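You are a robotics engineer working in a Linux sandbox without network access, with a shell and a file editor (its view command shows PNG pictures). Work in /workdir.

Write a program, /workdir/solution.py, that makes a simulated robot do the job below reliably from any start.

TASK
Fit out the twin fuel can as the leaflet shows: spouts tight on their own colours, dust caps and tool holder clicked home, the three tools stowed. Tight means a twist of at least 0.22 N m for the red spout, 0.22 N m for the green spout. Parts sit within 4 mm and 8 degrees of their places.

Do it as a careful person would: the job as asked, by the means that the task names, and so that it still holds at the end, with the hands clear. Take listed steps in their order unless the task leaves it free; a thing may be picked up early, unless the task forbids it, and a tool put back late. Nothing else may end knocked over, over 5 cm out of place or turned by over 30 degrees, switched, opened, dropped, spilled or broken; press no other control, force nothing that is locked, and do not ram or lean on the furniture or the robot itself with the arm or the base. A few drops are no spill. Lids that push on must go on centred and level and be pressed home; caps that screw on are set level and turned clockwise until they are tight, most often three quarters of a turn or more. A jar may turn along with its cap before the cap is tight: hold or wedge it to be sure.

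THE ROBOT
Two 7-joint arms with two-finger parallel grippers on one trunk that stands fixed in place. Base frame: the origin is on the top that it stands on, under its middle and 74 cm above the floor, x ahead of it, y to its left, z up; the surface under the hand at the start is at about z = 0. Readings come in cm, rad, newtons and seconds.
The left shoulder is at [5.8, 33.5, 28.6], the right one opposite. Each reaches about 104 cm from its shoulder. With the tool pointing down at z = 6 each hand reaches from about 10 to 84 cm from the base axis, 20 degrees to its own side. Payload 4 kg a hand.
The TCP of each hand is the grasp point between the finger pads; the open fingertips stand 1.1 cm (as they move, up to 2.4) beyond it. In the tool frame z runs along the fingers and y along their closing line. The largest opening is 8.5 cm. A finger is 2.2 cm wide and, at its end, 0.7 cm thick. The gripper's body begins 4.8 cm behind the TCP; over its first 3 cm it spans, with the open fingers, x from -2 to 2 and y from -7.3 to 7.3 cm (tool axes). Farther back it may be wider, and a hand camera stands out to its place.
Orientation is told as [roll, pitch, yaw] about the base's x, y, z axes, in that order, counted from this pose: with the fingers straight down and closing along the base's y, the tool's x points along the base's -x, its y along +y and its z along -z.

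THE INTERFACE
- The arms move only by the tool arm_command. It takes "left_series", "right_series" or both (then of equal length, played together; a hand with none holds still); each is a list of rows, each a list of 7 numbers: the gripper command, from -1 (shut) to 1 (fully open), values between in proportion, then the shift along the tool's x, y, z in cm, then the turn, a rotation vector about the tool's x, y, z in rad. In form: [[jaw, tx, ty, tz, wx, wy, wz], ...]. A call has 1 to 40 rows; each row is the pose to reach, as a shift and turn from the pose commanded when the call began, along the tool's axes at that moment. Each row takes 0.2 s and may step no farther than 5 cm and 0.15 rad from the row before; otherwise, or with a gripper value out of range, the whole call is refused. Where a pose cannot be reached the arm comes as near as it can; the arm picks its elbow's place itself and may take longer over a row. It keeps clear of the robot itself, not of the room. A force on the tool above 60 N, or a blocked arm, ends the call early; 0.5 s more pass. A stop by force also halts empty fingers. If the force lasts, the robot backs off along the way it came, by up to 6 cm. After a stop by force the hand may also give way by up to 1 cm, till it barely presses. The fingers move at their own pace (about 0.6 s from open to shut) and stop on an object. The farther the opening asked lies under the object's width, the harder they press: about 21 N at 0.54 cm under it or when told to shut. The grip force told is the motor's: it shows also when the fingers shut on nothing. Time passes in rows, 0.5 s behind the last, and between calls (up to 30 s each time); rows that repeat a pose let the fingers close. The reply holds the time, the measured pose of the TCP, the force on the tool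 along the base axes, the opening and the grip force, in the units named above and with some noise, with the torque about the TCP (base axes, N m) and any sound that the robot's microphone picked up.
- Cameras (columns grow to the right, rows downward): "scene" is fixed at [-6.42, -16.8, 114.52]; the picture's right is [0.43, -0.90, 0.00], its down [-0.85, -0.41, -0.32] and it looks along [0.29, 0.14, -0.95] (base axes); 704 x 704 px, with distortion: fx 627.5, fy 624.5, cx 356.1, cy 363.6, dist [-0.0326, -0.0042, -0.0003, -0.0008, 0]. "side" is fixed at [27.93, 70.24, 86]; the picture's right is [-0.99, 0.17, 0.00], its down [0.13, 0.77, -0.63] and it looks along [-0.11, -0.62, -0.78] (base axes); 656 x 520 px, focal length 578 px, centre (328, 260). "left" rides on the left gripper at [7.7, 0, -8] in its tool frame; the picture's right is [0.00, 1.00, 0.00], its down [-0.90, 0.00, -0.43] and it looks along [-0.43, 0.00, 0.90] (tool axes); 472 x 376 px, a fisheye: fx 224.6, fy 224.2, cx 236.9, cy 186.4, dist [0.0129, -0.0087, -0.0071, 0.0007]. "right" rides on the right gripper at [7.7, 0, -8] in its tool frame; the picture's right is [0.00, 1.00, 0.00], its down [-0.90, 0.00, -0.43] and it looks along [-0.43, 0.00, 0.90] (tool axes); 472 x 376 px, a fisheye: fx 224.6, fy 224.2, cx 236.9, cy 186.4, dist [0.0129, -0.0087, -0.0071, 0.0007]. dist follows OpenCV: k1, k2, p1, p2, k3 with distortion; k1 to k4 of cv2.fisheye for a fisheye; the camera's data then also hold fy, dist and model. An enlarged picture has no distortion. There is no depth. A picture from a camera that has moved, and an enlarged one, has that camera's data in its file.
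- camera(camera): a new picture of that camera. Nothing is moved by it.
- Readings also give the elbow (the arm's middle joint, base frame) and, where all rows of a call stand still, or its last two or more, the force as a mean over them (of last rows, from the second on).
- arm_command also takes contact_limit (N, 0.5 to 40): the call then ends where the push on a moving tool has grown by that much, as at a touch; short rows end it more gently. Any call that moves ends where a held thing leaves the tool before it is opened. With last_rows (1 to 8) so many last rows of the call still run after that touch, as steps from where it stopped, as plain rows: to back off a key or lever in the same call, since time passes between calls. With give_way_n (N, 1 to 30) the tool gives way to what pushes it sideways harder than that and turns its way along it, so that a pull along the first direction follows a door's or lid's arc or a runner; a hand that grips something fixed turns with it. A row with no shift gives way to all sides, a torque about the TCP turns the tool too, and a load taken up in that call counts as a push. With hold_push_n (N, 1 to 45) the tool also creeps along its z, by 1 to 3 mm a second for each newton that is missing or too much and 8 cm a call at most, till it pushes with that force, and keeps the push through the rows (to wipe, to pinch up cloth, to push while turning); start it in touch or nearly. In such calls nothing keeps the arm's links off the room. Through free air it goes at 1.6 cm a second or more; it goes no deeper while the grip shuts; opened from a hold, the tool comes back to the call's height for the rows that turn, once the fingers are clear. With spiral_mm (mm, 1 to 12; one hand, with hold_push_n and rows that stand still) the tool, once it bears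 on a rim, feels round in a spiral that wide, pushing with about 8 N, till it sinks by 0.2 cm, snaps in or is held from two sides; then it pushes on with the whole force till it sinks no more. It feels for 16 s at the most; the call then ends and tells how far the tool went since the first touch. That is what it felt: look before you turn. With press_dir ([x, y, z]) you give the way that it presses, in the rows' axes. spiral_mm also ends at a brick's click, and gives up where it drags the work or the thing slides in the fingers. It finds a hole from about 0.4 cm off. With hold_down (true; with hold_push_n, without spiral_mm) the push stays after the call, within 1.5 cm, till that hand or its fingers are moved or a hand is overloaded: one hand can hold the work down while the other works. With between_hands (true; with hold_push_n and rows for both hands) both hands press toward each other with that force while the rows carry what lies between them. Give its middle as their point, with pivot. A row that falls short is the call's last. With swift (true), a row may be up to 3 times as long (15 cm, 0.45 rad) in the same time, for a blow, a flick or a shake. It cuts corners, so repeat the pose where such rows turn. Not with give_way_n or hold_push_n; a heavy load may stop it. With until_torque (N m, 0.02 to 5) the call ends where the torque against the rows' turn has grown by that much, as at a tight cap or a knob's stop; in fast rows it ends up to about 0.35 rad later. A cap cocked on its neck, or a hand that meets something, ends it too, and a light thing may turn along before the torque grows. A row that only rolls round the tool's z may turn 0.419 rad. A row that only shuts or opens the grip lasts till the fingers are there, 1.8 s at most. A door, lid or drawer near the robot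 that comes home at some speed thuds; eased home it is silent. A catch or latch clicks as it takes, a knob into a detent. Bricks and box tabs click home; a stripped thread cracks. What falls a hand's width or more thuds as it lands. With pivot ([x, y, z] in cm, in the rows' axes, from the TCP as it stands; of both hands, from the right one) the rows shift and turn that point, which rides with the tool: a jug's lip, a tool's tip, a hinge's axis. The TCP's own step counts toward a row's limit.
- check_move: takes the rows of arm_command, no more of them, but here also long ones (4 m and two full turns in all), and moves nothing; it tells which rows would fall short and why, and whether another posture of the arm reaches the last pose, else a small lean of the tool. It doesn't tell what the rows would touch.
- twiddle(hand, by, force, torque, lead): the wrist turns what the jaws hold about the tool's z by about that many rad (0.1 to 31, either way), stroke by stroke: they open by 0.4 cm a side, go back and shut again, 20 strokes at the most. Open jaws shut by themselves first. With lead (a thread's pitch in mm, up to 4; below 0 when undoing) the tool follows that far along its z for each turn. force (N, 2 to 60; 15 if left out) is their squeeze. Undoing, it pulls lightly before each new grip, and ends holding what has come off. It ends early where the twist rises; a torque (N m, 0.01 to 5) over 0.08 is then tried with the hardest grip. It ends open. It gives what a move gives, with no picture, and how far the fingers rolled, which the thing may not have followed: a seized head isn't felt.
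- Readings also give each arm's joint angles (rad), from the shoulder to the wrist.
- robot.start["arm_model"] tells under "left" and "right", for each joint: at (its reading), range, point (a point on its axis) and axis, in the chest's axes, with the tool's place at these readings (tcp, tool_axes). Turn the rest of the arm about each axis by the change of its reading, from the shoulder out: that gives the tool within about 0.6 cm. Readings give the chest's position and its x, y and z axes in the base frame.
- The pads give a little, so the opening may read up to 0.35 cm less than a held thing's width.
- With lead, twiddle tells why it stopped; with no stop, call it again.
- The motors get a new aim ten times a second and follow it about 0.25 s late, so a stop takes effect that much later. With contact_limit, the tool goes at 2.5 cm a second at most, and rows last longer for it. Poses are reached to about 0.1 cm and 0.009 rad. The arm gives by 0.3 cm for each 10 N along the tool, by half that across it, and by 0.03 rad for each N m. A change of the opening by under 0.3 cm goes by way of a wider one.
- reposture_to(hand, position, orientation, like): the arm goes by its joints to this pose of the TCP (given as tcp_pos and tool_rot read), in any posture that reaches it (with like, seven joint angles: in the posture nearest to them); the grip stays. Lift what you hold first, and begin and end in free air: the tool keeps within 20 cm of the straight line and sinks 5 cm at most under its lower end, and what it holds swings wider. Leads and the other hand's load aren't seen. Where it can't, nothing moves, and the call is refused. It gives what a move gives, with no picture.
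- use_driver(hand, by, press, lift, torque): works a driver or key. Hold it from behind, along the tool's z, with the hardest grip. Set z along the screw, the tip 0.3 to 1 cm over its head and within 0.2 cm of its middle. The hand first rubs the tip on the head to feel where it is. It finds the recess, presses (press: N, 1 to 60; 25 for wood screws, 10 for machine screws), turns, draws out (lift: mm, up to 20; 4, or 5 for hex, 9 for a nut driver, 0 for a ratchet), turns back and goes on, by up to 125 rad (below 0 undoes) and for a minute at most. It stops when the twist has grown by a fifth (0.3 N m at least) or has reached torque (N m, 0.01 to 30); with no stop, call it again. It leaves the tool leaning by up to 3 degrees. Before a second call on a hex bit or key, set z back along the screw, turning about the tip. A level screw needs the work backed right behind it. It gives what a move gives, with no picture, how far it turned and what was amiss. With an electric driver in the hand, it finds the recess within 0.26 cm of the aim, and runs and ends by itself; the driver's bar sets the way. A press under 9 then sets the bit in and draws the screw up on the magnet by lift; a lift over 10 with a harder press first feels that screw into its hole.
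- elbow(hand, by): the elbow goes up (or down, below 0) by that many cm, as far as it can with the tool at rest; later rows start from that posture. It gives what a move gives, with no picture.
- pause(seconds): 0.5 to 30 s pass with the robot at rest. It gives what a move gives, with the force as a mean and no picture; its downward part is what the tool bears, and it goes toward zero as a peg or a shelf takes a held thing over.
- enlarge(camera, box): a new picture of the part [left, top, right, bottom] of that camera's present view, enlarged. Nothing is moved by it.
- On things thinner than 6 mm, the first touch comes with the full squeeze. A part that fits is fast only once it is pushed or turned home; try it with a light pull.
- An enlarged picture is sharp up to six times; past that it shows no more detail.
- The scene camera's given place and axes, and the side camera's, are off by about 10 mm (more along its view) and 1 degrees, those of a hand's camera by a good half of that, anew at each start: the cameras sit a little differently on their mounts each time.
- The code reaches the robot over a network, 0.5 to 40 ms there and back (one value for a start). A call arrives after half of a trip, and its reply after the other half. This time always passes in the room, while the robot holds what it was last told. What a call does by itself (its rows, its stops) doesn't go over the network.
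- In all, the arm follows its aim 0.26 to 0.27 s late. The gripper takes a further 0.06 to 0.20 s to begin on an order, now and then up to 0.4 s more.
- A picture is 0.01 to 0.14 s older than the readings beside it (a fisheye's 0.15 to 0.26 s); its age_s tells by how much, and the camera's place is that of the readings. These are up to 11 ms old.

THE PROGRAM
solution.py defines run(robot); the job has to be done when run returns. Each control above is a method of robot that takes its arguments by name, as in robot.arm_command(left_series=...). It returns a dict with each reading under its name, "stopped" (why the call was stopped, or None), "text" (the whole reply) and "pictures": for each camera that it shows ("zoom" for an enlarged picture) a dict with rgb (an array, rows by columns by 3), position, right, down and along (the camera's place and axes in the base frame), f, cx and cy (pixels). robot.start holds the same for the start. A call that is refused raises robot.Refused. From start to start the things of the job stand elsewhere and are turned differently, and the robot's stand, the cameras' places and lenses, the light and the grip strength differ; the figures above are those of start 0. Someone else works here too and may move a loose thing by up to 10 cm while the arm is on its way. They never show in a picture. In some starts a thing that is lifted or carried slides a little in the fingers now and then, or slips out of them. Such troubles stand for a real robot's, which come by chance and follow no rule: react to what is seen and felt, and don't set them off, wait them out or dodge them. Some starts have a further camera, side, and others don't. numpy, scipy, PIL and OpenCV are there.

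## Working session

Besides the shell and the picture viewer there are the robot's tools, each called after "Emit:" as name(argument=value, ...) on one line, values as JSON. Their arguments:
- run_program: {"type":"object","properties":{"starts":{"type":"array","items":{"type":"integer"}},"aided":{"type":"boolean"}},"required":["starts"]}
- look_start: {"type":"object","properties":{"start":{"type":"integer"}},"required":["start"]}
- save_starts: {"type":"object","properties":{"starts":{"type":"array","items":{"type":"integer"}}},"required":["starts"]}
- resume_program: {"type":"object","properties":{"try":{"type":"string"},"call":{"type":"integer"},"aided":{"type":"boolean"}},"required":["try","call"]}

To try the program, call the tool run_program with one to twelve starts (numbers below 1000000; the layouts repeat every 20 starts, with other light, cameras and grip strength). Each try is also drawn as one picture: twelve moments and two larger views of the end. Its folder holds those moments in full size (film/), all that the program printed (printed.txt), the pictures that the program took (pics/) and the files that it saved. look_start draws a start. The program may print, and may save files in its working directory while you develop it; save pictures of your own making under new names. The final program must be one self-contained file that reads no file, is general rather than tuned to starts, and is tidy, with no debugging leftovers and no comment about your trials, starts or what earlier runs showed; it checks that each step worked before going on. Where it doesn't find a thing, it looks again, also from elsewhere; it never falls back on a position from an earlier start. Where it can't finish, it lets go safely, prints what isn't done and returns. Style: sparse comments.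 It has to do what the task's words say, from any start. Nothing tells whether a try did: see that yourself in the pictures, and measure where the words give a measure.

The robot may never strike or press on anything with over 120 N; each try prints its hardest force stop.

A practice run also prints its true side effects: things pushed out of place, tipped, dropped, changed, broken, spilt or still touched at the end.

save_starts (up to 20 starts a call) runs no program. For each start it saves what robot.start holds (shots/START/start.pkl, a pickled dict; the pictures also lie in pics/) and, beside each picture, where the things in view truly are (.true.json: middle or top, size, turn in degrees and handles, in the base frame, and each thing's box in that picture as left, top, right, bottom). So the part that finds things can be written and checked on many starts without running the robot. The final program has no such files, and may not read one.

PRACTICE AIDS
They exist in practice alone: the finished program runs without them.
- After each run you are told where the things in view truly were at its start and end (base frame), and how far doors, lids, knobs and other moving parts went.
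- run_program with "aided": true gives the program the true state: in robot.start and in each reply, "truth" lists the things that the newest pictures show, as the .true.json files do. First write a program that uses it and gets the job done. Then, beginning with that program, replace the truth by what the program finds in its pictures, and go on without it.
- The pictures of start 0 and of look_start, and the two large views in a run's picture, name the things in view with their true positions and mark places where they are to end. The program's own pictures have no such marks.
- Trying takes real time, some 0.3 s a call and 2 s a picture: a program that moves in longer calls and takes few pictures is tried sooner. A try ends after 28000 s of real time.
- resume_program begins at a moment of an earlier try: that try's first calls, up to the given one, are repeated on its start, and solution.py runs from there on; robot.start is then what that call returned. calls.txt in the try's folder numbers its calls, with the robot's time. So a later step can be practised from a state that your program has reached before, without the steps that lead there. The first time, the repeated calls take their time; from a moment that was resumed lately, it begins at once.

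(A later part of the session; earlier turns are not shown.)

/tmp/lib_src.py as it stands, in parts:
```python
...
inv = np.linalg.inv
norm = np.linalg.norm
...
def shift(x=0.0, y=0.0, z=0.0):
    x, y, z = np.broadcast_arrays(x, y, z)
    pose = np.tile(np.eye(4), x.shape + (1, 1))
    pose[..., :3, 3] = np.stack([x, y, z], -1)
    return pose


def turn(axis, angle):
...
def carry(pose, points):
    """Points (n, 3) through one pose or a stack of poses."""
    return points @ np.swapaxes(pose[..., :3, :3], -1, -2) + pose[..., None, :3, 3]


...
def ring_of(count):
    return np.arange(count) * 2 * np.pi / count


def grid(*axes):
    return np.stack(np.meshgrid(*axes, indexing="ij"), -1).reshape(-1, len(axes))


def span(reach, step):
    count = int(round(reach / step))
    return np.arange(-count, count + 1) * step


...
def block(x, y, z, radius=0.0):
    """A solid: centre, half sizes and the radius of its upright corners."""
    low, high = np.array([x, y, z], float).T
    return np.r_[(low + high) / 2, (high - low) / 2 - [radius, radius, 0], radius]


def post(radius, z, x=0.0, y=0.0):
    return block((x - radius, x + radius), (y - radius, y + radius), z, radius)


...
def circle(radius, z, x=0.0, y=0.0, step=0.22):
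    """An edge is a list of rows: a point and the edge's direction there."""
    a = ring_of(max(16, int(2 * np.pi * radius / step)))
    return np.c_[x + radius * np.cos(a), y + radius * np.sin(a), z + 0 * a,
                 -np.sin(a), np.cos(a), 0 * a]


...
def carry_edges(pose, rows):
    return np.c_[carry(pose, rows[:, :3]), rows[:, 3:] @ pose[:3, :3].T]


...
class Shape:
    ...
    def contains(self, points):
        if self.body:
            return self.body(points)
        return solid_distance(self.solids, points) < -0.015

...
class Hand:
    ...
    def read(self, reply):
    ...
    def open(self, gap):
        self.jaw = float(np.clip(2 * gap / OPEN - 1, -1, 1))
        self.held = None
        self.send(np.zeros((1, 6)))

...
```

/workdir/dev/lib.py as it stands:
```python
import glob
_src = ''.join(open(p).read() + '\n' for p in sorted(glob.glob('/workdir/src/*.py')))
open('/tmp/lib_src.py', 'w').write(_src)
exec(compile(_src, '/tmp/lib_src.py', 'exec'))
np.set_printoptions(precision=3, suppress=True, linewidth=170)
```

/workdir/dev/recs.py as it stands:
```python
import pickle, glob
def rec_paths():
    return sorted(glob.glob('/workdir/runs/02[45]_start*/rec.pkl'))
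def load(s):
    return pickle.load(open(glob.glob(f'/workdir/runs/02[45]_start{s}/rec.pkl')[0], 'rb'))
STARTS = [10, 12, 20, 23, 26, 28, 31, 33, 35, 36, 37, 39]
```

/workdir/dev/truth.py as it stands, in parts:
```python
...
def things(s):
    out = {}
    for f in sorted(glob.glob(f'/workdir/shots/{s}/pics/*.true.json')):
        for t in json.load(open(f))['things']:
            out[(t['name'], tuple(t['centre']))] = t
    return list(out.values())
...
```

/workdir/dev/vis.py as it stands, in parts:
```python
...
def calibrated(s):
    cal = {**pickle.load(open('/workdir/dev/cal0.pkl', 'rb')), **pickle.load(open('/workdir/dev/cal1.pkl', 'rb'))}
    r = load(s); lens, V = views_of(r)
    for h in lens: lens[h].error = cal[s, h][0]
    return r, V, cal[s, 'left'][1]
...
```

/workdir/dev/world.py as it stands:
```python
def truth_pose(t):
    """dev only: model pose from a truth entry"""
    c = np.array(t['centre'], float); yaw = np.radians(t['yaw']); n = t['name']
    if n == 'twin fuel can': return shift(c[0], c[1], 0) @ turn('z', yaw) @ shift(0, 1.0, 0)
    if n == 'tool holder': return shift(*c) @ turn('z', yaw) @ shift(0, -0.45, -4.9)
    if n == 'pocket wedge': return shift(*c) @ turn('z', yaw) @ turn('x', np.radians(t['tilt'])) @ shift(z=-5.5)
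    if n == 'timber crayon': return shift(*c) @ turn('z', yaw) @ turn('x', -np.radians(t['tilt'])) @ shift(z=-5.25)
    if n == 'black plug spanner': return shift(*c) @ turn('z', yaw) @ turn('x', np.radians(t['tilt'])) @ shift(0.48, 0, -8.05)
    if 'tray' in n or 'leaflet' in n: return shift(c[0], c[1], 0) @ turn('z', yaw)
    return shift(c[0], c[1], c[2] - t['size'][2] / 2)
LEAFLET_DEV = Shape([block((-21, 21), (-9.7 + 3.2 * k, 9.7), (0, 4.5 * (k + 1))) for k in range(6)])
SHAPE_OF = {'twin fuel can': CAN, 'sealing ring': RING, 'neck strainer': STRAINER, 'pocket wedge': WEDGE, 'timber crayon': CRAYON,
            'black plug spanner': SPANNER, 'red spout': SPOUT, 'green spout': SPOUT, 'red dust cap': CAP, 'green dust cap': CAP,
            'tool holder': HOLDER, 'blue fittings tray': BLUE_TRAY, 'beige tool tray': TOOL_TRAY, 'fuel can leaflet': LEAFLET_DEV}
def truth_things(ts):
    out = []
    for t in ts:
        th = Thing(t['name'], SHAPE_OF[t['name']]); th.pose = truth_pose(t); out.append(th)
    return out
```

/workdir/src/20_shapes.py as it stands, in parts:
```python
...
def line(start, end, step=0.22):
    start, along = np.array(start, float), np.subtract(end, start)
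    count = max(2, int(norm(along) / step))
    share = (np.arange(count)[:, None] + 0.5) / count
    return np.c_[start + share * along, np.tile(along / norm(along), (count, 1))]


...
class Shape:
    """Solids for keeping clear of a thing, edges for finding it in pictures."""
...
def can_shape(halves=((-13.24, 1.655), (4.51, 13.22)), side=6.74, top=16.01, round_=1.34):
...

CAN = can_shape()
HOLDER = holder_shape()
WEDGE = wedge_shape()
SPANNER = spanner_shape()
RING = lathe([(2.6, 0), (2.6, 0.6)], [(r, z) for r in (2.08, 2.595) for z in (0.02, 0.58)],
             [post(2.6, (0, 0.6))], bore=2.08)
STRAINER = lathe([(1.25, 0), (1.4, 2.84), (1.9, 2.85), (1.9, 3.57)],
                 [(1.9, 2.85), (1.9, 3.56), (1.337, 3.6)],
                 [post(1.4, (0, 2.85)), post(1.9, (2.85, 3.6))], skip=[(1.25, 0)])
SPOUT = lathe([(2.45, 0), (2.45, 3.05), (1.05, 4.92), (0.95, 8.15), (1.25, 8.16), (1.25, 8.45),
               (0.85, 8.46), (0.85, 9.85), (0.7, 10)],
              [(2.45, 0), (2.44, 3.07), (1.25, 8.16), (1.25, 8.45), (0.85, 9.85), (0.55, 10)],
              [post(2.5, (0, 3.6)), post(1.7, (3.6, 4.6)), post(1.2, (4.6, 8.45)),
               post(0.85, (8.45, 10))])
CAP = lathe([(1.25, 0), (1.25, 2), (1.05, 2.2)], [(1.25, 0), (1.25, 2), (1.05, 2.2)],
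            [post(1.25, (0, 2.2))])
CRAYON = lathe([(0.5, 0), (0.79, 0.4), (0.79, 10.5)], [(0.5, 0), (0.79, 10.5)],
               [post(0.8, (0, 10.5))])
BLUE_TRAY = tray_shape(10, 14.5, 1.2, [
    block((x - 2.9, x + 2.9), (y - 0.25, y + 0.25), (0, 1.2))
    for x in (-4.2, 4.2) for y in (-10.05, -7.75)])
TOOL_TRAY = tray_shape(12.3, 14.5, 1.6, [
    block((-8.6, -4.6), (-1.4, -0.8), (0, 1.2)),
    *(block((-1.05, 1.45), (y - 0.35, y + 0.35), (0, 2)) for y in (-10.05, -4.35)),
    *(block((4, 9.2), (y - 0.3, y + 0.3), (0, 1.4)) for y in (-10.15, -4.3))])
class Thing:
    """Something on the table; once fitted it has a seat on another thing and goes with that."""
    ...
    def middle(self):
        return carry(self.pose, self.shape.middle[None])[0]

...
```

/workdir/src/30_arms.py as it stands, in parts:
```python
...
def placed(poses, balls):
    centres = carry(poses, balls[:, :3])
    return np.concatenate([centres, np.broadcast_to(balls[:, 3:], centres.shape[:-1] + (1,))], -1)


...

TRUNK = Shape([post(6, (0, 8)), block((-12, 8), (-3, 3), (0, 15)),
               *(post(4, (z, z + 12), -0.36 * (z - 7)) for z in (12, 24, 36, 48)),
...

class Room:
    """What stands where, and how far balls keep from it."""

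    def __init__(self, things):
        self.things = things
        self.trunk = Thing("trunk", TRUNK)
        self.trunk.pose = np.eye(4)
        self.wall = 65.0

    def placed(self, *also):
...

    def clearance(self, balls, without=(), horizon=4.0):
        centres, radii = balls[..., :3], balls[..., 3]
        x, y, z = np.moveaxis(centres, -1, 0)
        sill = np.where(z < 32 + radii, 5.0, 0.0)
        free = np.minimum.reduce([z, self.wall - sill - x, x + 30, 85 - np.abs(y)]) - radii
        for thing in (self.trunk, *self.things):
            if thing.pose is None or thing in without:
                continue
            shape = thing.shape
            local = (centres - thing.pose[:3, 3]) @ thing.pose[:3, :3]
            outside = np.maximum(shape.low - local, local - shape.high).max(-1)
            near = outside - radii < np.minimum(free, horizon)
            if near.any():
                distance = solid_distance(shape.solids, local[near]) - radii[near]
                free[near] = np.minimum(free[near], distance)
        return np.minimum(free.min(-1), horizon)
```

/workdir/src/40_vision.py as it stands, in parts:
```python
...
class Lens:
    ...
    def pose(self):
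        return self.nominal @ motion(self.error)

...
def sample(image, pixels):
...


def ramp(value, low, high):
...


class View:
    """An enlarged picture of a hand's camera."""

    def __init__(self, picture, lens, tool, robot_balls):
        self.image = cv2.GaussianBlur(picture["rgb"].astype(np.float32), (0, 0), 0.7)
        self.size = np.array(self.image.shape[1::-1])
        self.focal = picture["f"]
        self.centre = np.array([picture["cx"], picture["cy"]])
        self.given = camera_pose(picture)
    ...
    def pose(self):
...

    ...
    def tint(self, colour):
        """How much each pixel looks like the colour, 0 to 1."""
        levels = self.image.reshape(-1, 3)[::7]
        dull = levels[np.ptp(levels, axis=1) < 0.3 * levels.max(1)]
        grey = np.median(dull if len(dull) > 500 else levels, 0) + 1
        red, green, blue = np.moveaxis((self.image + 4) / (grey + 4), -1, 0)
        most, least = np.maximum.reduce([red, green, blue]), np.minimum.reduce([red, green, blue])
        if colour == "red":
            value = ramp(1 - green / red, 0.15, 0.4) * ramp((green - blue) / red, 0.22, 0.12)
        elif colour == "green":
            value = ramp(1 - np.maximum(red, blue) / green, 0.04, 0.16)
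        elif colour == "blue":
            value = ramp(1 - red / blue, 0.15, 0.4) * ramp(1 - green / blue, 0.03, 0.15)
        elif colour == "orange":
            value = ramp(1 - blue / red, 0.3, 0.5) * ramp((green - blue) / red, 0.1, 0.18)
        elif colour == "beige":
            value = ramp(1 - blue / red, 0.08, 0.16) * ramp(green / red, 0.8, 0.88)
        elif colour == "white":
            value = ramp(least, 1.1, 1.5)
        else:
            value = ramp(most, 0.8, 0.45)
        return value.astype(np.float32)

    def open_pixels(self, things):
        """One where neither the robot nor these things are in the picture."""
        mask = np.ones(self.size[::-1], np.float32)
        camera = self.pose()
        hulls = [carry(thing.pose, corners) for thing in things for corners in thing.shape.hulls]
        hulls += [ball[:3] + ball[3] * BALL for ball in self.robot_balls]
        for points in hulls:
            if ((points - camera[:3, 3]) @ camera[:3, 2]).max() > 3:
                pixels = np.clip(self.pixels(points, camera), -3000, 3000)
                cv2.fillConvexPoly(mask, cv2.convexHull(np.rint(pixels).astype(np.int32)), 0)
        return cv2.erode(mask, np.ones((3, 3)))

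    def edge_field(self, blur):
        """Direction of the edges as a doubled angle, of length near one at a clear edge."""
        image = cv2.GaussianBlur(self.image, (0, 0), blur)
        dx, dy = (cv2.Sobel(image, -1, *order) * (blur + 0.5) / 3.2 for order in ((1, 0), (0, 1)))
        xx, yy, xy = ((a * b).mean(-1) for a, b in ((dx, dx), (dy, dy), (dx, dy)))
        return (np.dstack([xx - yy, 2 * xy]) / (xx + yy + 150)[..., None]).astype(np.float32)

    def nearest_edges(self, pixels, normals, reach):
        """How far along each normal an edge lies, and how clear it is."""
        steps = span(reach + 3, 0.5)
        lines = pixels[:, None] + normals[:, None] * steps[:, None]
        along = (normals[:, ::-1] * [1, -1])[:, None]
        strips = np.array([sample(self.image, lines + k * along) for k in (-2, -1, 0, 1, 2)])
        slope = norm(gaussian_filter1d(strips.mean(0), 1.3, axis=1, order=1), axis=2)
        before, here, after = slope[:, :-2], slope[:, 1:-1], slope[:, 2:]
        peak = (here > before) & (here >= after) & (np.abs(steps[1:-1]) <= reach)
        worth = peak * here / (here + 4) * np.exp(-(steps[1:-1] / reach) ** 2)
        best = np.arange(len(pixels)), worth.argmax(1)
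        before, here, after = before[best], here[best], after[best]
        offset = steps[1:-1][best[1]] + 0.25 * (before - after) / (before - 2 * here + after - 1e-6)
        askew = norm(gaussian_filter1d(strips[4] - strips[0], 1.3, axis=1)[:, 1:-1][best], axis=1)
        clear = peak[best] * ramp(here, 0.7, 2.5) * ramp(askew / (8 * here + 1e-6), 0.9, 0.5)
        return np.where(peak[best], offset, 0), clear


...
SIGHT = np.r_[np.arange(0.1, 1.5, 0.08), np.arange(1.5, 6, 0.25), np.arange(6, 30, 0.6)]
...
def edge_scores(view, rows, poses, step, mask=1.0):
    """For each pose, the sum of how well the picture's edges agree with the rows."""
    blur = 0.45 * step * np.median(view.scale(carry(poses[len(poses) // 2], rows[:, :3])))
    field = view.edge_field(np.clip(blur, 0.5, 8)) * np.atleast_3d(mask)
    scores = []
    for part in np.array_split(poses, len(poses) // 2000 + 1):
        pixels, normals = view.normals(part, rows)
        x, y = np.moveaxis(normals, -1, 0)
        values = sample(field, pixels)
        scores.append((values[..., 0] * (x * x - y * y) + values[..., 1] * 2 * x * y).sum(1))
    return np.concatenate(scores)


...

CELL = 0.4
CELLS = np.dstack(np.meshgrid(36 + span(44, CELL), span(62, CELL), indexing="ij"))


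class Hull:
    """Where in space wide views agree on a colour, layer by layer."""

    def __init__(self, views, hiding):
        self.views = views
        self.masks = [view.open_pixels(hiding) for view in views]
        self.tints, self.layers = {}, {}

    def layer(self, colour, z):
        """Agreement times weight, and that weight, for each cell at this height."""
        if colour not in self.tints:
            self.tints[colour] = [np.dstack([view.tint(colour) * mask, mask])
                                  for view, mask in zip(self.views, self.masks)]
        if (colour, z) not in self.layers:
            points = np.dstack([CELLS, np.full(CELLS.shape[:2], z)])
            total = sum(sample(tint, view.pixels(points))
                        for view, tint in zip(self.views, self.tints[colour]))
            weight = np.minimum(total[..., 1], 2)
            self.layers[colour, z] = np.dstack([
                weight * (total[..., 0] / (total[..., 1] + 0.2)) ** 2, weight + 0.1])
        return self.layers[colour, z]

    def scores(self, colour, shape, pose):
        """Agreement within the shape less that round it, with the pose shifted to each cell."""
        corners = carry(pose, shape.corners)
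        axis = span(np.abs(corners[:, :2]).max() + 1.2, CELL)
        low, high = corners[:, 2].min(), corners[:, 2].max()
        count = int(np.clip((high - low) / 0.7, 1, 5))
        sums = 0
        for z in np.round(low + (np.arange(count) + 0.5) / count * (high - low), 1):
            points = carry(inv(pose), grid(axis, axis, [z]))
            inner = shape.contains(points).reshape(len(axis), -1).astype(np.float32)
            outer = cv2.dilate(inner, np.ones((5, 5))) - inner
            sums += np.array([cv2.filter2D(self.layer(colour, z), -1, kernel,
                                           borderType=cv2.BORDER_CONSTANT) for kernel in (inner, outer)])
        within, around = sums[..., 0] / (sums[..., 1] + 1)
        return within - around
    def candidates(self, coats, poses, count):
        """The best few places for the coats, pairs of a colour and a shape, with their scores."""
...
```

View /tmp/m.png

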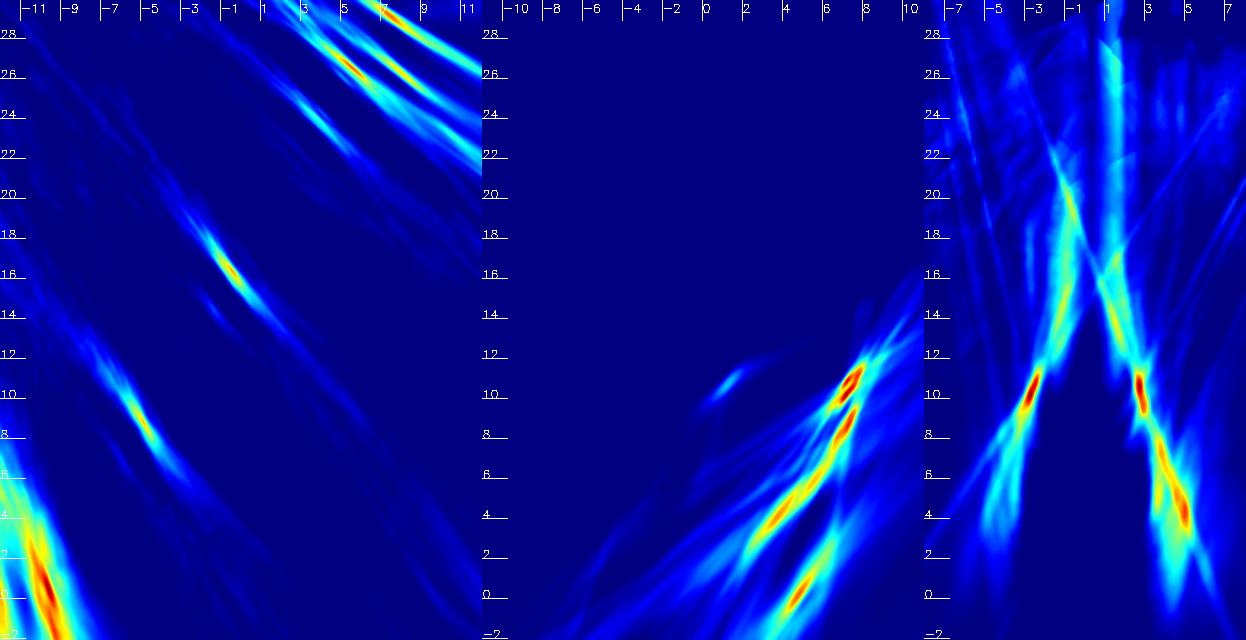

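View /tmp/n.png

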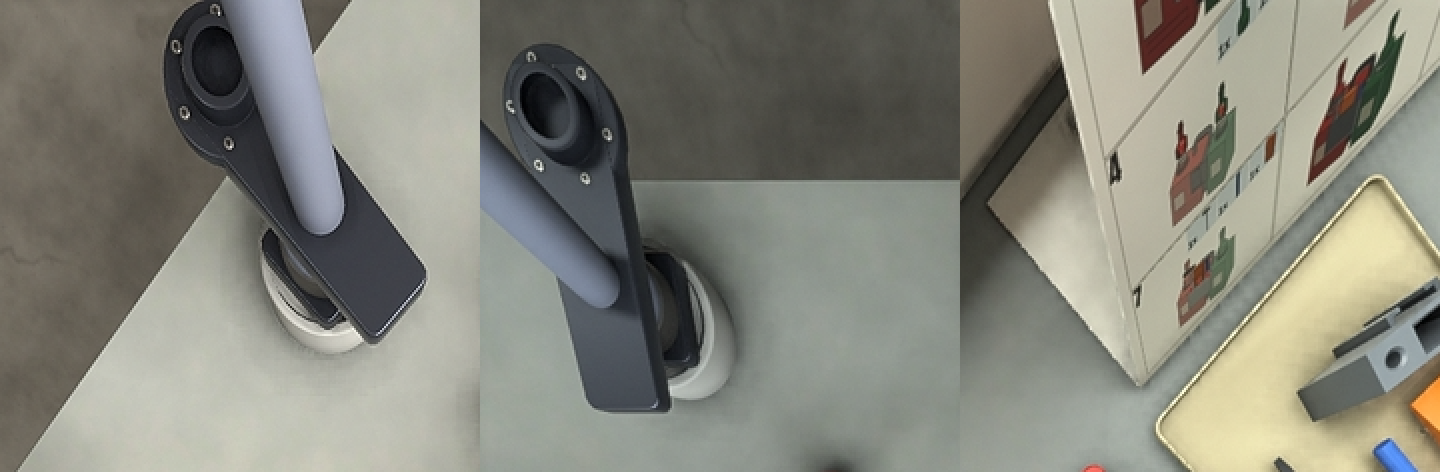

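```bash
cd /workdir && python - <<'EOF'
s = open('src/20_shapes.py').read()
s = s.replace('''CAN = can_shape()
''','''def leaflet_shape():
    solids = [block((-21, 21), (0.58 * z - 9.7, 9.7), (0, z + 2.65)) for z in np.arange(10) * 2.65]
    edges = [line((-21, y, z), (21, y, z), 1.0)
             for y, z in ((-9.6, 0.3), (-5.1, 8.9), (-0.5, 16.4), (5.6, 26.5))]
    edges += [line((x, -9.6, 0.3), (x, 5.6, 26.5), 0.6) for x in (-21, 21)]
    return Shape(solids, edges, body=lambda points: points[..., 1] > 0.58 * points[..., 2] - 9)


WALL = Shape([block((-150, 150), (0, 30), (0, 29)), block((-150, 150), (-4, 30), (26, 29)),
              block((-150, 150), (4, 30), (0, 150))],
             [line((-40, y, z), (10, y, z), 1.0) for y, z in ((-0.1, 0), (-4.03, 26), (-4.03, 29))])
LEAFLET = leaflet_shape()
CAN = can_shape()
''')
open('src/20_shapes.py','w').write(s)
s = open('src/30_arms.py').read()
a, b = s.index('TRUNK = Shape('), s.index('class Room:')
s = s[:a] + '''TRUNK = Shape([post(5.2, (0, 5.5)), post(4, (0, 9)), block((-14, 7.8), (-3, 3), (8.5, 11.4)),
               *(post(3, (z, z + 6), 2 - 0.36 * z) for z in range(11, 55, 6)),
               block((-35, -2), (-14, 14), (55, 90)),
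               post(5.5, (0, 34), 6, 33), post(5.5, (0, 34), 6, -33)])


''' + s[b:]
s = s.replace('''        self.wall = 65.0
''','''        self.depth = 60.0
''')
s = s.replace('''        sill = np.where(z < 32 + radii, 5.0, 0.0)
        free = np.minimum.reduce([z, self.wall - sill - x, x + 30, 85 - np.abs(y)]) - radii
        for thing in (self.trunk, *self.things):
            if thing.pose is None or thing in without:
''','''        free = np.minimum.reduce([z, self.depth - x, x + 30, 85 - np.abs(y)]) - radii
        for thing in self.placed():
            if thing in without:
''')
open('src/30_arms.py','w').write(s)
s = open('src/40_vision.py').read()
s = s.replace('''            if ((points - camera[:3, 3]) @ camera[:3, 2]).max() > 3:
                pixels = np.clip(self.pixels(points, camera), -3000, 3000)
''','''            points = points[(points - camera[:3, 3]) @ camera[:3, 2] > 1]
            if len(points):
                pixels = np.clip(self.pixels(points, camera), -3000, 3000)
''')
open('src/40_vision.py','w').write(s)
EOF
cd dev && cat > t5.py <<'EOF'
from vis import *
def spins(n, pose): return turn('z', ring_of(n)) @ pose
def lying(shape, z, roll=0): return shift(z=z) @ turn('x', np.pi / 2) @ turn('z', roll) @ shift(*-shape.middle)
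FLOOR = lambda x, y: Shape([block((-x, x), (-y, y), (0.4, 1.0))])
K = [('blue fittings tray', BLUE_TRAY, [('blue', FLOOR(10, 14.5))], turn('z', span(0.4, 0.08) - np.pi / 2)),
     ('beige tool tray', TOOL_TRAY, [('beige', FLOOR(12.3, 14.5))], turn('z', span(0.4, 0.08) - np.pi / 2)),
     ('red spout', SPOUT, [('red', SPOUT)], shift(z=[0.2])), ('green spout', SPOUT, [('green', SPOUT)], shift(z=[0.2])),
     ('pocket wedge', WEDGE, [('orange', WEDGE)], spins(36, lying(WEDGE, 1.8))),
     ('timber crayon', CRAYON, [('blue', CRAYON)], spins(36, lying(CRAYON, 1.8))),
     ('tool holder', HOLDER, [('black', HOLDER)], spins(36, shift(z=0.2))),
     ('black plug spanner', SPANNER, [('black', SPANNER)], spins(72, lying(SPANNER, 1.5))),
     ('red dust cap', CAP, [('red', CAP)], shift(z=[0.2])), ('green dust cap', CAP, [('green', CAP)], shift(z=[0.2])),
     ('neck strainer', STRAINER, [('white', Shape([post(1.9, (2.9, 3.6))]))], shift(z=[0.2])),
     ('sealing ring', RING, [('black', RING)], shift(z=[0.2, 1.2]))]
for s in STARTS[int(sys.argv[1])::2]:
    r, V, C = calibrated(s); T = truth_things(r['truth']); S = [v for v in V if v.tag == 'survey']
    can = Thing('can', CAN); can.pose = C; room = Room([can]); out = []
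    wall = Thing('wall', WALL); leaf = Thing('leaflet', LEAFLET); t0 = time.time()
    P = shift(70 + span(20, 0.3)) @ turn('z', -np.pi / 2)
    sc = sum(edge_scores(v, WALL.fixed_edges, P, 0.4, v.open_pixels(room.placed())) for v in S); wall.pose = P[sc.argmax()]
    far = np.abs(P[:, 0, 3] - wall.pose[0, 3]) > 1.5
    out.append('wall %.1f (%.0f %.0f)' % (wall.pose[0, 3], sc.max(), sc[far].max()))
    P = shift(*grid(55 + span(15, 0.5), span(60, 0.5)).T) @ turn('z', -np.pi / 2)
    sc = sum(edge_scores(v, LEAFLET.fixed_edges[::2], P, 0.6, v.open_pixels(room.placed())) for v in S); leaf.pose = P[sc.argmax()]
    far = norm(P[:, :2, 3] - leaf.pose[:2, 3], axis=1) > 2
    out.append('leaf %s (%.0f %.0f) %.1fs' % (leaf.pose[:2, 3], sc.max(), sc[far].max(), time.time() - t0)); room.things.append(leaf)
    print(s, *out); out = []
    for name, shape, coats, rests in K:
        t0 = time.time(); H = Hull(S, [t for t in room.placed() if 'tray' not in t.name]); tr = [t for t in T if t.name == name]
        c = H.candidates(coats, rests, 3)
        err = [min([norm((carry(p, shape.middle[None])[0] - t.middle())[:2]) for t in tr] + [99]) for _, p in c]
        out.append('%s ' % name[-10:] + ' '.join('%.2f/%.1f' % (a[0], e) for a, e in zip(c, err)))
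        room.things += tr
    print('   ' + ' | '.join(out[:6])); print('   ' + ' | '.join(out[6:]))
EOF
export OMP_NUM_THREADS=1 OPENBLAS_NUM_THREADS=1; time (python t5.py 0 > /tmp/o0 & python t5.py 1 > /tmp/o1; wait); cat /tmp/o0 /tmp/o1
```

```text
10 wall 51.7 (175 126) leaf [ 63.5 -38. ] (125 90) 9.3s
   tings tray 0.61/0.2 0.44/24.4 0.43/2.9 |  tool tray 0.45/0.4 0.42/3.1 0.39/5.9 | red spout 0.53/0.1 0.16/19.8 0.15/2.3 | reen spout 0.56/0.2 0.11/2.5 0.11/2.3 | cket wedge 0.42/3.9 0.42/4.3 0.40/0.6 | ber crayon 0.72/0.2 0.51/2.6 0.49/3.0
   ool holder 0.21/54.2 0.21/42.5 0.20/53.2 | ug spanner 0.38/86.7 0.34/94.0 0.33/89.2 | d dust cap 0.64/0.4 0.01/18.6 0.00/64.8 | n dust cap 0.47/0.2 0.00/39.7 0.00/34.7 | k strainer 0.32/0.2 0.32/0.2 0.07/2.3 | aling ring 0.25/0.1 0.22/20.9 0.20/0.3
20 wall 70.0 (291 214) leaf [ 58.5 -33. ] (263 168) 7.4s
   tings tray 0.62/0.1 0.62/23.5 0.59/25.3 |  tool tray 0.45/0.3 0.41/6.1 0.40/3.3 | red spout 0.53/0.1 0.16/35.5 0.12/37.0 | reen spout 0.54/0.2 0.13/2.4 0.12/27.4 | cket wedge 0.33/0.7 0.31/4.2 0.31/3.9 | ber crayon 0.66/0.1 0.46/2.7 0.45/2.9
   ool holder 0.32/26.2 0.30/29.6 0.27/23.8 | ug spanner 0.36/17.7 0.35/0.3 0.33/83.6 | d dust cap 0.63/0.1 0.01/36.4 0.01/25.4 | n dust cap 0.50/0.3 0.03/11.4 0.03/8.0 | k strainer 0.28/0.2 0.19/0.4 0.06/2.6 | aling ring 0.29/18.3 0.27/24.0 0.24/15.5
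26 wall 69.7 (224 174) leaf [ 58.5 -43. ] (183 105) 6.9s
   tings tray 0.66/99.0 0.46/99.0 0.45/99.0 |  tool tray 0.45/6.5 0.43/3.7 0.38/8.9 | red spout 0.57/0.1 0.16/7.7 0.12/2.6 | reen spout 0.53/0.2 0.13/2.3 0.12/2.3 | cket wedge 0.44/0.4 0.39/3.9 0.38/4.1 | ber crayon 0.69/0.1 0.48/2.7 0.47/2.9
   ool holder 0.32/34.1 0.29/31.8 0.28/22.6 | ug spanner 0.32/25.5 0.31/92.9 0.31/27.6 | d dust cap 0.62/0.3 0.02/37.1 0.01/33.8 | n dust cap 0.43/0.4 0.06/24.5 0.03/21.3 | k strainer 0.33/0.1 0.27/0.2 0.20/47.3 | aling ring 0.35/26.3 0.30/14.0 0.26/25.9
31 wall 65.2 (365 274) leaf [ 53. -43.] (218 171) 8.1s
   tings tray 0.57/99.0 0.43/99.0 0.43/99.0 |  tool tray 0.56/0.2 0.46/2.9 0.45/3.8 | red spout 0.52/0.2 0.20/31.8 0.15/2.2 | reen spout 0.43/0.1 0.13/2.5 0.12/2.4 | cket wedge 0.45/0.4 0.39/4.5 0.39/4.2 | ber crayon 0.67/0.1 0.46/2.9 0.45/2.7
   ool holder 0.30/31.2 0.29/31.4 0.28/30.9 | ug spanner 0.42/32.9 0.40/20.2 0.39/32.3 | d dust cap 0.70/0.1 0.01/9.2 0.00/33.0 | n dust cap 0.50/0.1 0.00/33.9 0.00/31.3 | k strainer 0.40/0.2 0.34/50.7 0.32/54.8 | aling ring 0.36/43.8 0.36/37.8 0.27/40.6
35 wall 65.5 (354 258) leaf [ 53.5 -33.5] (252 166) 9.2s
   tings tray 0.63/0.2 0.62/24.1 0.61/25.3 |  tool tray 0.49/99.0 0.49/99.0 0.48/99.0 | red spout 0.54/0.0 0.21/29.2 0.11/31.1 | reen spout 0.56/0.2 0.12/38.4 0.11/2.3 | cket wedge 0.51/0.5 0.42/4.1 0.41/4.0 | ber crayon 0.70/0.2 0.49/2.6 0.47/3.0
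   ool holder 0.30/29.9 0.30/32.5 0.28/35.0 | ug spanner 0.34/17.5 0.33/0.2 0.31/84.3 | d dust cap 0.64/0.1 0.01/27.3 0.01/30.2 | n dust cap 0.47/0.2 0.01/48.3 0.01/39.7 | k strainer 0.39/0.2 0.35/0.3 0.25/50.3 | aling ring 0.24/34.9 0.24/15.0 0.20/0.1
37 wall 69.4 (178 167) leaf [ 63.5 -28. ] (228 149) 7.4s
   tings tray 0.65/25.4 0.64/24.1 0.59/0.4 |  tool tray 0.53/0.3 0.44/3.2 0.42/6.0 | red spout 0.50/0.3 0.19/30.4 0.13/2.3 | reen spout 0.55/0.1 0.12/2.5 0.12/2.4 | cket wedge 0.42/4.0 0.42/4.0 0.42/1.0 | ber crayon 0.65/0.3 0.45/2.1 0.43/3.1
   ool holder 0.33/32.4 0.31/35.8 0.29/30.1 | ug spanner 0.39/86.4 0.37/0.3 0.36/19.7 | d dust cap 0.71/0.1 0.03/9.4 0.01/7.6 | n dust cap 0.39/0.3 0.02/32.6 0.00/35.4 | k strainer 0.32/0.2 0.31/0.3 0.10/2.4 | aling ring 0.33/63.7 0.29/60.8 0.25/32.6
12 wall 70.0 (106 78) leaf [ 58.5 -33. ] (164 117) 9.0s
   tings tray 0.64/0.3 0.64/24.2 0.59/25.5 |  tool tray 0.54/0.1 0.49/2.9 0.44/5.7 | red spout 0.51/0.2 0.15/37.1 0.15/2.3 | reen spout 0.53/0.1 0.14/33.1 0.13/2.3 | cket wedge 0.47/0.7 0.42/4.3 0.41/4.2 | ber crayon 0.70/0.1 0.49/2.8 0.48/2.8
   ool holder 0.33/34.2 0.30/32.7 0.29/40.4 | ug spanner 0.41/47.5 0.40/0.4 0.35/14.3 | d dust cap 0.58/0.2 0.11/23.9 0.04/16.8 | n dust cap 0.56/0.1 0.01/36.2 0.00/35.3 | k strainer 0.29/0.1 0.27/0.3 0.05/2.4 | aling ring 0.32/20.8 0.29/0.3 0.28/12.5
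23 wall 65.2 (354 275) leaf [ 53.5 -38. ] (212 135) 7.4s
   tings tray 0.64/0.4 0.48/3.1 0.43/3.8 |  tool tray 0.32/0.0 0.32/4.1 0.31/2.4 | red spout 0.50/0.1 0.19/9.2 0.11/2.6 | reen spout 0.56/0.1 0.11/2.5 0.11/16.1 | cket wedge 0.23/0.6 0.20/4.2 0.19/4.2 | ber crayon 0.69/0.0 0.48/2.8 0.48/2.8
   ool holder 0.34/28.8 0.32/32.0 0.31/26.3 | ug spanner 0.32/91.5 0.31/89.1 0.31/94.9 | d dust cap 0.68/0.2 0.04/44.8 0.01/48.9 | n dust cap 0.53/0.1 0.02/15.4 0.01/18.2 | k strainer 0.28/66.9 0.26/62.4 0.23/65.2 | aling ring 0.27/0.1 0.23/8.1 0.21/11.7
28 wall 74.8 (174 147) leaf [ 63.5 -28. ] (221 139) 7.1s
   tings tray 0.64/24.1 0.63/25.4 0.57/23.5 |  tool tray 0.46/0.2 0.39/2.9 0.38/5.1 | red spout 0.48/0.2 0.18/23.9 0.16/2.4 | reen spout 0.52/0.4 0.11/8.2 0.10/2.2 | cket wedge 0.43/4.3 0.42/4.4 0.42/0.9 | ber crayon 0.72/0.2 0.50/2.6 0.49/3.0
   ool holder 0.26/30.4 0.22/30.8 0.22/24.7 | ug spanner 0.36/79.8 0.35/85.9 0.29/0.2 | d dust cap 0.71/0.2 0.06/34.0 0.03/34.6 | n dust cap 0.43/0.2 0.02/29.4 0.00/30.4 | k strainer 0.34/0.1 0.27/0.3 0.07/2.5 | aling ring 0.23/13.9 0.21/18.7 0.20/24.1
33 wall 74.8 (178 170) leaf [ 63.5 -33. ] (218 147) 9.9s
   tings tray 0.62/0.2 0.62/24.2 0.61/25.5 |  tool tray 0.46/4.9 0.46/0.2 0.45/7.7 | red spout 0.53/0.2 0.17/24.9 0.15/2.4 | reen spout 0.48/0.2 0.16/22.8 0.14/21.4 | cket wedge 0.42/4.1 0.41/4.0 0.39/0.9 | ber crayon 0.74/0.2 0.52/2.6 0.50/3.0
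   ool holder 0.27/34.2 0.27/36.4 0.26/38.9 | ug spanner 0.36/90.3 0.33/83.9 0.33/82.2 | d dust cap 0.66/0.3 0.00/47.5 0.00/12.1 | n dust cap 0.61/0.4 0.01/14.3 0.00/24.1 | k strainer 0.34/0.2 0.27/0.1 0.07/2.3 | aling ring 0.24/26.5 0.21/12.5 0.20/35.3
36 wall 70.0 (233 193) leaf [ 58.5 -33. ] (225 136) 8.6s
   tings tray 0.68/0.2 0.61/24.2 0.61/26.0 |  tool tray 0.43/0.1 0.41/5.7 0.39/2.9 | red spout 0.53/0.2 0.17/27.6 0.12/2.4 | reen spout 0.55/0.1 0.14/2.4 0.11/2.5 | cket wedge 0.47/0.7 0.43/4.3 0.42/4.2 | ber crayon 0.71/0.1 0.50/2.8 0.49/2.8
   ool holder 0.29/27.2 0.28/31.1 0.27/42.9 | ug spanner 0.36/0.2 0.32/84.0 0.30/89.5 | d dust cap 0.65/0.1 0.20/6.0 0.13/6.5 | n dust cap 0.42/0.1 0.01/25.7 0.00/17.8 | k strainer 0.31/0.0 0.28/0.1 0.06/2.4 | aling ring 0.23/17.1 0.23/11.7 0.22/0.1
39 wall 69.4 (183 180) leaf [ 63.5 -43.5] (149 96) 7.7s
   tings tray 0.52/0.2 0.45/24.0 0.42/25.5 |  tool tray 0.39/2.9 0.38/0.3 0.37/5.7 | red spout 0.53/0.2 0.17/19.8 0.15/2.4 | reen spout 0.56/0.4 0.15/14.4 0.10/2.8 | cket wedge 0.43/0.9 0.39/4.6 0.38/4.1 | ber crayon 0.66/0.3 0.48/2.7 0.43/2.9
   ool holder 0.30/31.3 0.30/39.8 0.30/36.6 | ug spanner 0.41/99.0 0.34/93.5 0.34/18.9 | d dust cap 0.63/0.3 0.02/25.4 0.01/26.9 | n dust cap 0.51/0.2 0.01/41.7 0.00/13.3 | k strainer 0.30/0.2 0.27/0.3 0.19/33.1 | aling ring 0.22/0.1 0.21/15.4 0.20/63.2
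real	3m48.477s
user	6m44.097s
sys	0m4.025s
```

```bash
cd /workdir && python - <<'EOF'
s = open('src/40_vision.py').read()
a = s.index('CELL = 0.4')
s = s[:a] + '''CELL = 0.4
CELLS = np.dstack(np.meshgrid(38 + span(42, CELL), span(58, CELL), indexing="ij"))


class Hull:
    """Where in space wide views agree on a colour or on edges, layer by layer."""

    def __init__(self, views, hiding):
        self.views = views
        self.masks = [view.open_pixels(hiding) for view in views]
        self.tints, self.layers = {}, {}

    def layer(self, cue, z):
        """For each cell at this height the views' mean times a weight, and that weight."""
        if (cue, z) not in self.layers:
            points, total = np.dstack([CELLS, np.full(CELLS.shape[:2], z)]), 0
            for view, mask in zip(self.views, self.masks):
                pixels = view.pixels(points).astype(np.float32)
                if cue == "edges":
                    level = sample(view.image, cv2.resize(pixels, None, fx=2, fy=2))
                    values = cv2.resize(edge_field(level, 0.5), None, fx=0.5, fy=0.5)
                else:
                    if (cue, view) not in self.tints:
                        self.tints[cue, view] = view.tint(cue)
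                    values = sample(self.tints[cue, view], pixels)
                total += np.dstack([values, np.ones_like(pixels[..., 0])]) * sample(mask, pixels)[..., None]
            mean, weight = total[..., :-1] / (total[..., -1:] + 0.2), np.minimum(total[..., -1:], 2)
            self.layers[cue, z] = np.dstack([weight * (mean if cue == "edges" else mean ** 2), weight + 0.1])
        return self.layers[cue, z]

    def colour_scores(self, colour, shape, pose):
        """Agreement within the shape less that round it, with the pose shifted to each cell."""
        corners = carry(pose, shape.corners)
        axis = span(np.abs(corners[:, :2]).max() + 1.2, CELL)
        low, high = corners[:, 2].min(), corners[:, 2].max()
        count = int(np.clip((high - low) / 0.9, 1, 5))
        sums = 0
        for z in np.round(low + (np.arange(count) + 0.5) / count * (high - low), 1):
            points = carry(inv(pose), grid(axis, axis, [z]))
            inner = shape.contains(points).reshape(len(axis), -1).astype(np.float32)
            outer = cv2.dilate(inner, np.ones((5, 5))) - inner
            sums += np.array([cv2.filter2D(self.layer(colour, z), -1, kernel,
                                           borderType=cv2.BORDER_CONSTANT) for kernel in (inner, outer)])
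        within, around = sums[..., 0] / (sums[..., 1] + 1)
        return within - around

    def edge_scores(self, shape, pose):
        """Agreement with the level edges that the shape shows from above."""
        eye = carry(inv(pose), carry(pose, shape.middle[None]) + [0, 0, 50])[0]
        rows = shape.edges(eye)
        rays = (eye - rows[:, :3]) / norm(eye - rows[:, :3], axis=1, keepdims=True)
        rows = rows[~shape.contains(rows[:, None, :3] + rays[:, None] * SIGHT[:, None]).any(1)]
        rows = carry_edges(pose, rows)
        rows = rows[(np.abs(rows[:, 5]) < 0.5) & (rows[:, 2] > rows[:, 2].max() - 3)]
        margin = int(np.abs(rows[:, :2]).max() / CELL) + 2
        padded, total = {}, 0
        for x, y, z, along_x, along_y, _ in rows[::len(rows) // 100 + 1]:
            z = round(round(z / CELL) * CELL, 1)
            if z not in padded:
                padded[z] = np.pad(self.layer("edges", z), [(margin, margin)] * 2 + [(0, 0)])
            i, j = margin + round(x / CELL), margin + round(y / CELL)
            mix = np.float32([[along_x ** 2 - along_y ** 2, -2 * along_x * along_y, 0], [0, 0, 1]])
            total += cv2.transform(padded[z][i:i + len(CELLS), j:j + CELLS.shape[1]], mix)
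        return total[..., 0] / (total[..., 1] + 0.3 * min(len(rows), 100))

    def candidates(self, cues, poses, count):
        """The best few places by the cues, each a shape with a colour or "edges", and their scores."""
        scores = np.ones((len(poses), *CELLS.shape[:2]), np.float32)
        for score, pose in zip(scores, poses):
            for cue, shape in cues:
                value = (self.edge_scores(shape, pose) if cue == "edges"
                         else self.colour_scores(cue, shape, pose))
                score *= np.maximum(value, 0) ** (1 / len(cues))
        best, found = scores.max(0), []
        for _ in range(count):
            i, j = np.unravel_index(best.argmax(), best.shape)
            found.append((best[i, j], shift(*CELLS[i, j]) @ poses[scores[:, i, j].argmax()]))
            cv2.circle(best, (int(j), int(i)), 7, -1.0, -1)
        return found
'''
a, b = s.index('    def edge_field(self, blur):'), s.index('    def nearest_edges(')
s = s[:a] + s[b:]
s = s.replace('''class View:''','''def edge_field(image, blur):
    """Direction of the edges as a doubled angle, of length near one at a clear edge."""
    image = cv2.GaussianBlur(image, (0, 0), blur)
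    dx, dy = (cv2.Sobel(image, -1, *order) * ((blur + 0.5) / 3.2) for order in ((1, 0), (0, 1)))
    third = np.full((1, 3), 1 / 3)
    xx, yy, xy = (cv2.transform(a * b, third) for a, b in ((dx, dx), (dy, dy), (dx, dy)))
    return (np.dstack([xx - yy, 2 * xy]) / (xx + yy + 150)[..., None]).astype(np.float32)


class View:''')
s = s.replace("view.edge_field(np.clip(blur, 0.5, 8))", "edge_field(view.image, float(np.clip(blur, 0.5, 8)))")
s = s.replace("value = ramp(1 - blue / red, 0.3, 0.5) * ramp((green - blue) / red, 0.1, 0.18)","value = ramp(1 - green / red, 0.1, 0.2) * ramp((green - blue) / red, 0.08, 0.16)")
s = s.replace('''            value = ramp(most, 0.8, 0.45)
''','''            value = ramp(most / cv2.morphologyEx(most, cv2.MORPH_CLOSE, patch), 0.85, 0.55)
''')
s = s.replace('''            value = ramp(least, 1.1, 1.5)
''','''            value = ramp(least / cv2.morphologyEx(least, cv2.MORPH_OPEN, patch), 1.1, 1.5)
''')
s = s.replace('''        if colour == "red":''','''        patch = np.ones((int(self.focal / 14) | 1,) * 2)
        if colour == "red":''')
open('src/40_vision.py','w').write(s)
s = open('dev/t5.py').read()
a, b = s.index('K = ['), s.index('for s in STARTS')
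s = s[:a] + '''SLOTS = Shape([block((-2.7, 2.7), (-1.1, 1.1), (9.2, 9.8)), post(0.75, (9.2, 9.8), -4.5), post(1.1, (9.2, 9.8), 4.5)])
K = [('blue fittings tray', BLUE_TRAY, [('blue', FLOOR(10, 14.5)), ('edges', BLUE_TRAY)], turn('z', span(0.3, 0.04) - np.pi / 2)),
     ('beige tool tray', TOOL_TRAY, [('beige', FLOOR(12.3, 14.5)), ('edges', TOOL_TRAY)], turn('z', span(0.3, 0.04) - np.pi / 2)),
     ('red spout', SPOUT, [('red', SPOUT)], shift(z=[0.2])), ('green spout', SPOUT, [('green', SPOUT)], shift(z=[0.2])),
     ('pocket wedge', WEDGE, [('orange', WEDGE), ('edges', WEDGE)], spins(36, lying(WEDGE, 1.8))),
     ('timber crayon', CRAYON, [('blue', CRAYON), ('edges', CRAYON)], spins(36, lying(CRAYON, 1.8))),
     ('tool holder', HOLDER, [('black', SLOTS), ('edges', HOLDER)], spins(48, shift(z=0.2))),
     ('black plug spanner', SPANNER, [('black', SPANNER), ('edges', SPANNER)], spins(72, lying(SPANNER, 1.5))),
     ('red dust cap', CAP, [('red', CAP)], shift(z=[0.2])), ('green dust cap', CAP, [('green', CAP)], shift(z=[0.2])),
     ('neck strainer', STRAINER, [('white', Shape([post(1.9, (2.9, 3.6))])), ('edges', STRAINER)], shift(z=[0.2])),
     ('sealing ring', RING, [('black', RING), ('edges', RING)], shift(z=[0.2, 1.2]))]
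''' + s[b:]
a, b = s.index("    P = shift(70"), s.index("    for name, shape")
s = s[:a] + "    room.things += [t for t in T if 'leaflet' in t.name]; print(s)\n" + s[b:]
s = s.replace("        t0 = time.time(); H", "        if 'spout' in name or 'cap' in name: room.things += [t for t in T if t.name == name]; continue\n        t0 = time.time(); H").replace("zip(c, err)))", "zip(c, err)) + ' %.0fs' % (time.time() - t0))").replace('out[:6]','out[:4]').replace('out[6:]','out[4:]')
open('dev/t5.py','w').write(s)
EOF
cd dev; export OMP_NUM_THREADS=1 OPENBLAS_NUM_THREADS=1; time (python t5.py 0 > /tmp/o0 & python t5.py 1 > /tmp/o1; wait); cat /tmp/o0 /tmp/o1
```

```text
10
   tings tray 0.61/0.2 0.48/24.3 0.43/25.6 3s |  tool tray 0.46/0.4 0.31/3.0 0.30/3.2 3s | cket wedge 0.38/0.1 0.25/3.5 0.18/4.4 7s | ber crayon 0.62/0.2 0.40/3.0 0.36/3.4 8s
   ool holder 0.62/0.2 0.38/3.2 0.31/3.3 10s | ug spanner 0.49/0.2 0.26/50.5 0.26/36.3 21s | k strainer 0.50/0.2 0.48/0.2 0.29/65.1 1s | aling ring 0.48/0.1 0.46/0.3 0.31/32.2 2s
20
   tings tray 0.58/0.1 0.48/23.9 0.45/25.5 3s |  tool tray 0.46/0.3 0.32/3.0 0.30/8.1 3s | cket wedge 0.32/0.2 0.24/3.0 0.20/3.0 6s | ber crayon 0.60/0.1 0.38/2.9 0.37/3.1 5s
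   ool holder 0.57/0.3 0.36/3.2 0.35/2.6 8s | ug spanner 0.44/0.3 0.24/10.8 0.21/2.9 14s | k strainer 0.52/0.2 0.43/0.2 0.22/21.2 1s | aling ring 0.49/0.2 0.49/0.1 0.32/18.4 2s
26
   tings tray 0.58/99.0 0.37/99.0 0.35/99.0 2s |  tool tray 0.38/1.3 0.32/8.1 0.30/4.5 2s | cket wedge 0.37/0.3 0.25/4.4 0.22/2.6 8s | ber crayon 0.60/0.1 0.39/3.1 0.36/3.3 7s
   ool holder 0.54/0.3 0.32/2.7 0.30/3.0 10s | ug spanner 0.49/0.1 0.23/43.8 0.21/11.0 14s | k strainer 0.48/0.1 0.46/0.2 0.19/15.9 1s | aling ring 0.52/0.3 0.52/0.3 0.31/25.9 2s
31
   tings tray 0.54/99.0 0.33/99.0 0.33/99.0 2s |  tool tray 0.50/0.2 0.32/3.3 0.30/4.2 3s | cket wedge 0.39/0.2 0.25/3.9 0.21/3.0 8s | ber crayon 0.60/0.1 0.38/3.3 0.37/3.1 7s
   ool holder 0.59/0.1 0.34/3.2 0.34/2.9 9s | ug spanner 0.46/0.2 0.28/61.6 0.27/6.7 15s | k strainer 0.52/0.2 0.51/0.3 0.21/11.3 1s | aling ring 0.51/0.1 0.50/0.1 0.28/18.8 2s
35
   tings tray 0.53/0.2 0.44/24.3 0.41/25.6 2s |  tool tray 0.48/99.0 0.37/99.0 0.32/99.0 3s | cket wedge 0.40/0.4 0.28/4.4 0.25/3.6 7s | ber crayon 0.61/0.2 0.40/3.0 0.35/3.4 12s
   ool holder 0.54/0.4 0.35/2.9 0.28/3.3 8s | ug spanner 0.46/0.2 0.26/53.7 0.24/15.6 16s | k strainer 0.49/0.2 0.48/0.3 0.20/50.4 2s | aling ring 0.46/0.1 0.39/0.1 0.25/8.7 2s
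37
   tings tray 0.52/0.4 0.33/2.6 0.31/2.9 2s |  tool tray 0.49/0.3 0.32/3.2 0.29/3.5 2s | cket wedge 0.39/0.6 0.24/3.7 0.23/4.2 7s | ber crayon 0.60/0.1 0.38/3.1 0.36/3.3 6s
   ool holder 0.56/0.3 0.36/2.9 0.32/3.0 9s | ug spanner 0.46/0.1 0.24/10.8 0.23/34.1 14s | k strainer 0.47/0.1 0.44/0.4 0.19/11.0 1s | aling ring 0.46/0.1 0.44/0.3 0.29/61.0 2s
12
   tings tray 0.58/0.1 0.48/24.2 0.41/25.5 2s |  tool tray 0.53/0.1 0.36/3.3 0.33/4.4 2s | cket wedge 0.36/1.5 0.26/1.3 0.24/4.9 7s | ber crayon 0.62/0.1 0.39/3.2 0.37/3.2 10s
   ool holder 0.48/0.1 0.32/3.0 0.27/2.8 10s | ug spanner 0.47/0.2 0.34/4.3 0.25/13.1 20s | k strainer 0.50/0.1 0.49/0.3 0.27/20.4 1s | aling ring 0.50/0.3 0.49/0.3 0.29/20.5 2s
23
   tings tray 0.56/0.2 0.43/24.4 0.40/25.3 2s |  tool tray 0.41/0.0 0.29/3.2 0.27/2.8 3s | cket wedge 0.14/1.6 0.13/4.4 0.09/5.2 7s | ber crayon 0.62/0.0 0.39/3.2 0.39/3.2 6s
   ool holder 0.57/0.2 0.35/3.2 0.33/2.7 9s | ug spanner 0.48/0.1 0.27/59.5 0.24/9.4 13s | k strainer 0.50/0.0 0.46/0.1 0.17/17.2 1s | aling ring 0.52/0.1 0.48/0.1 0.28/8.5 2s
28
   tings tray 0.53/0.2 0.34/3.8 0.33/3.3 2s |  tool tray 0.46/0.2 0.31/3.1 0.30/3.0 3s | cket wedge 0.38/1.3 0.23/1.9 0.21/5.6 8s | ber crayon 0.62/0.2 0.40/3.0 0.36/3.4 7s
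   ool holder 0.60/0.2 0.38/3.2 0.30/2.9 10s | ug spanner 0.49/0.2 0.22/11.1 0.21/8.0 14s | k strainer 0.52/0.1 0.50/0.1 0.23/57.9 1s | aling ring 0.46/0.1 0.43/0.1 0.23/59.1 2s
33
   tings tray 0.56/0.2 0.46/24.2 0.45/25.5 2s |  tool tray 0.46/0.2 0.33/3.3 0.32/8.1 3s | cket wedge 0.36/1.3 0.25/1.9 0.24/5.1 7s | ber crayon 0.62/0.2 0.39/3.0 0.37/3.4 8s
   ool holder 0.53/0.1 0.34/3.1 0.31/2.8 9s | ug spanner 0.46/0.2 0.22/11.1 0.21/8.0 16s | k strainer 0.50/0.2 0.50/0.1 0.20/18.1 1s | aling ring 0.46/0.1 0.45/0.1 0.31/26.5 2s
36
   tings tray 0.61/0.2 0.45/24.1 0.43/25.8 3s |  tool tray 0.44/0.1 0.33/3.3 0.29/8.5 2s | cket wedge 0.38/0.3 0.25/2.5 0.23/3.8 11s | ber crayon 0.62/0.1 0.38/3.2 0.37/3.2 9s
   ool holder 0.54/0.2 0.33/3.2 0.29/2.9 8s | ug spanner 0.49/0.2 0.23/2.6 0.23/8.2 18s | k strainer 0.50/0.1 0.49/0.0 0.19/27.2 1s | aling ring 0.47/0.1 0.45/0.3 0.25/11.7 2s
39
   tings tray 0.50/0.2 0.33/24.0 0.32/3.3 2s |  tool tray 0.39/0.4 0.29/2.9 0.27/7.7 3s | cket wedge 0.37/0.3 0.25/3.9 0.22/3.1 7s | ber crayon 0.59/0.3 0.38/3.1 0.35/3.3 6s
   ool holder 0.50/0.4 0.30/3.6 0.27/2.7 9s | ug spanner 0.45/0.1 0.21/11.2 0.20/9.1 14s | k strainer 0.53/0.2 0.50/0.3 0.20/63.8 1s | aling ring 0.48/0.1 0.47/0.1 0.21/38.5 2s
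real	4m55.859s
user	8m13.810s
sys	0m2.426s
```

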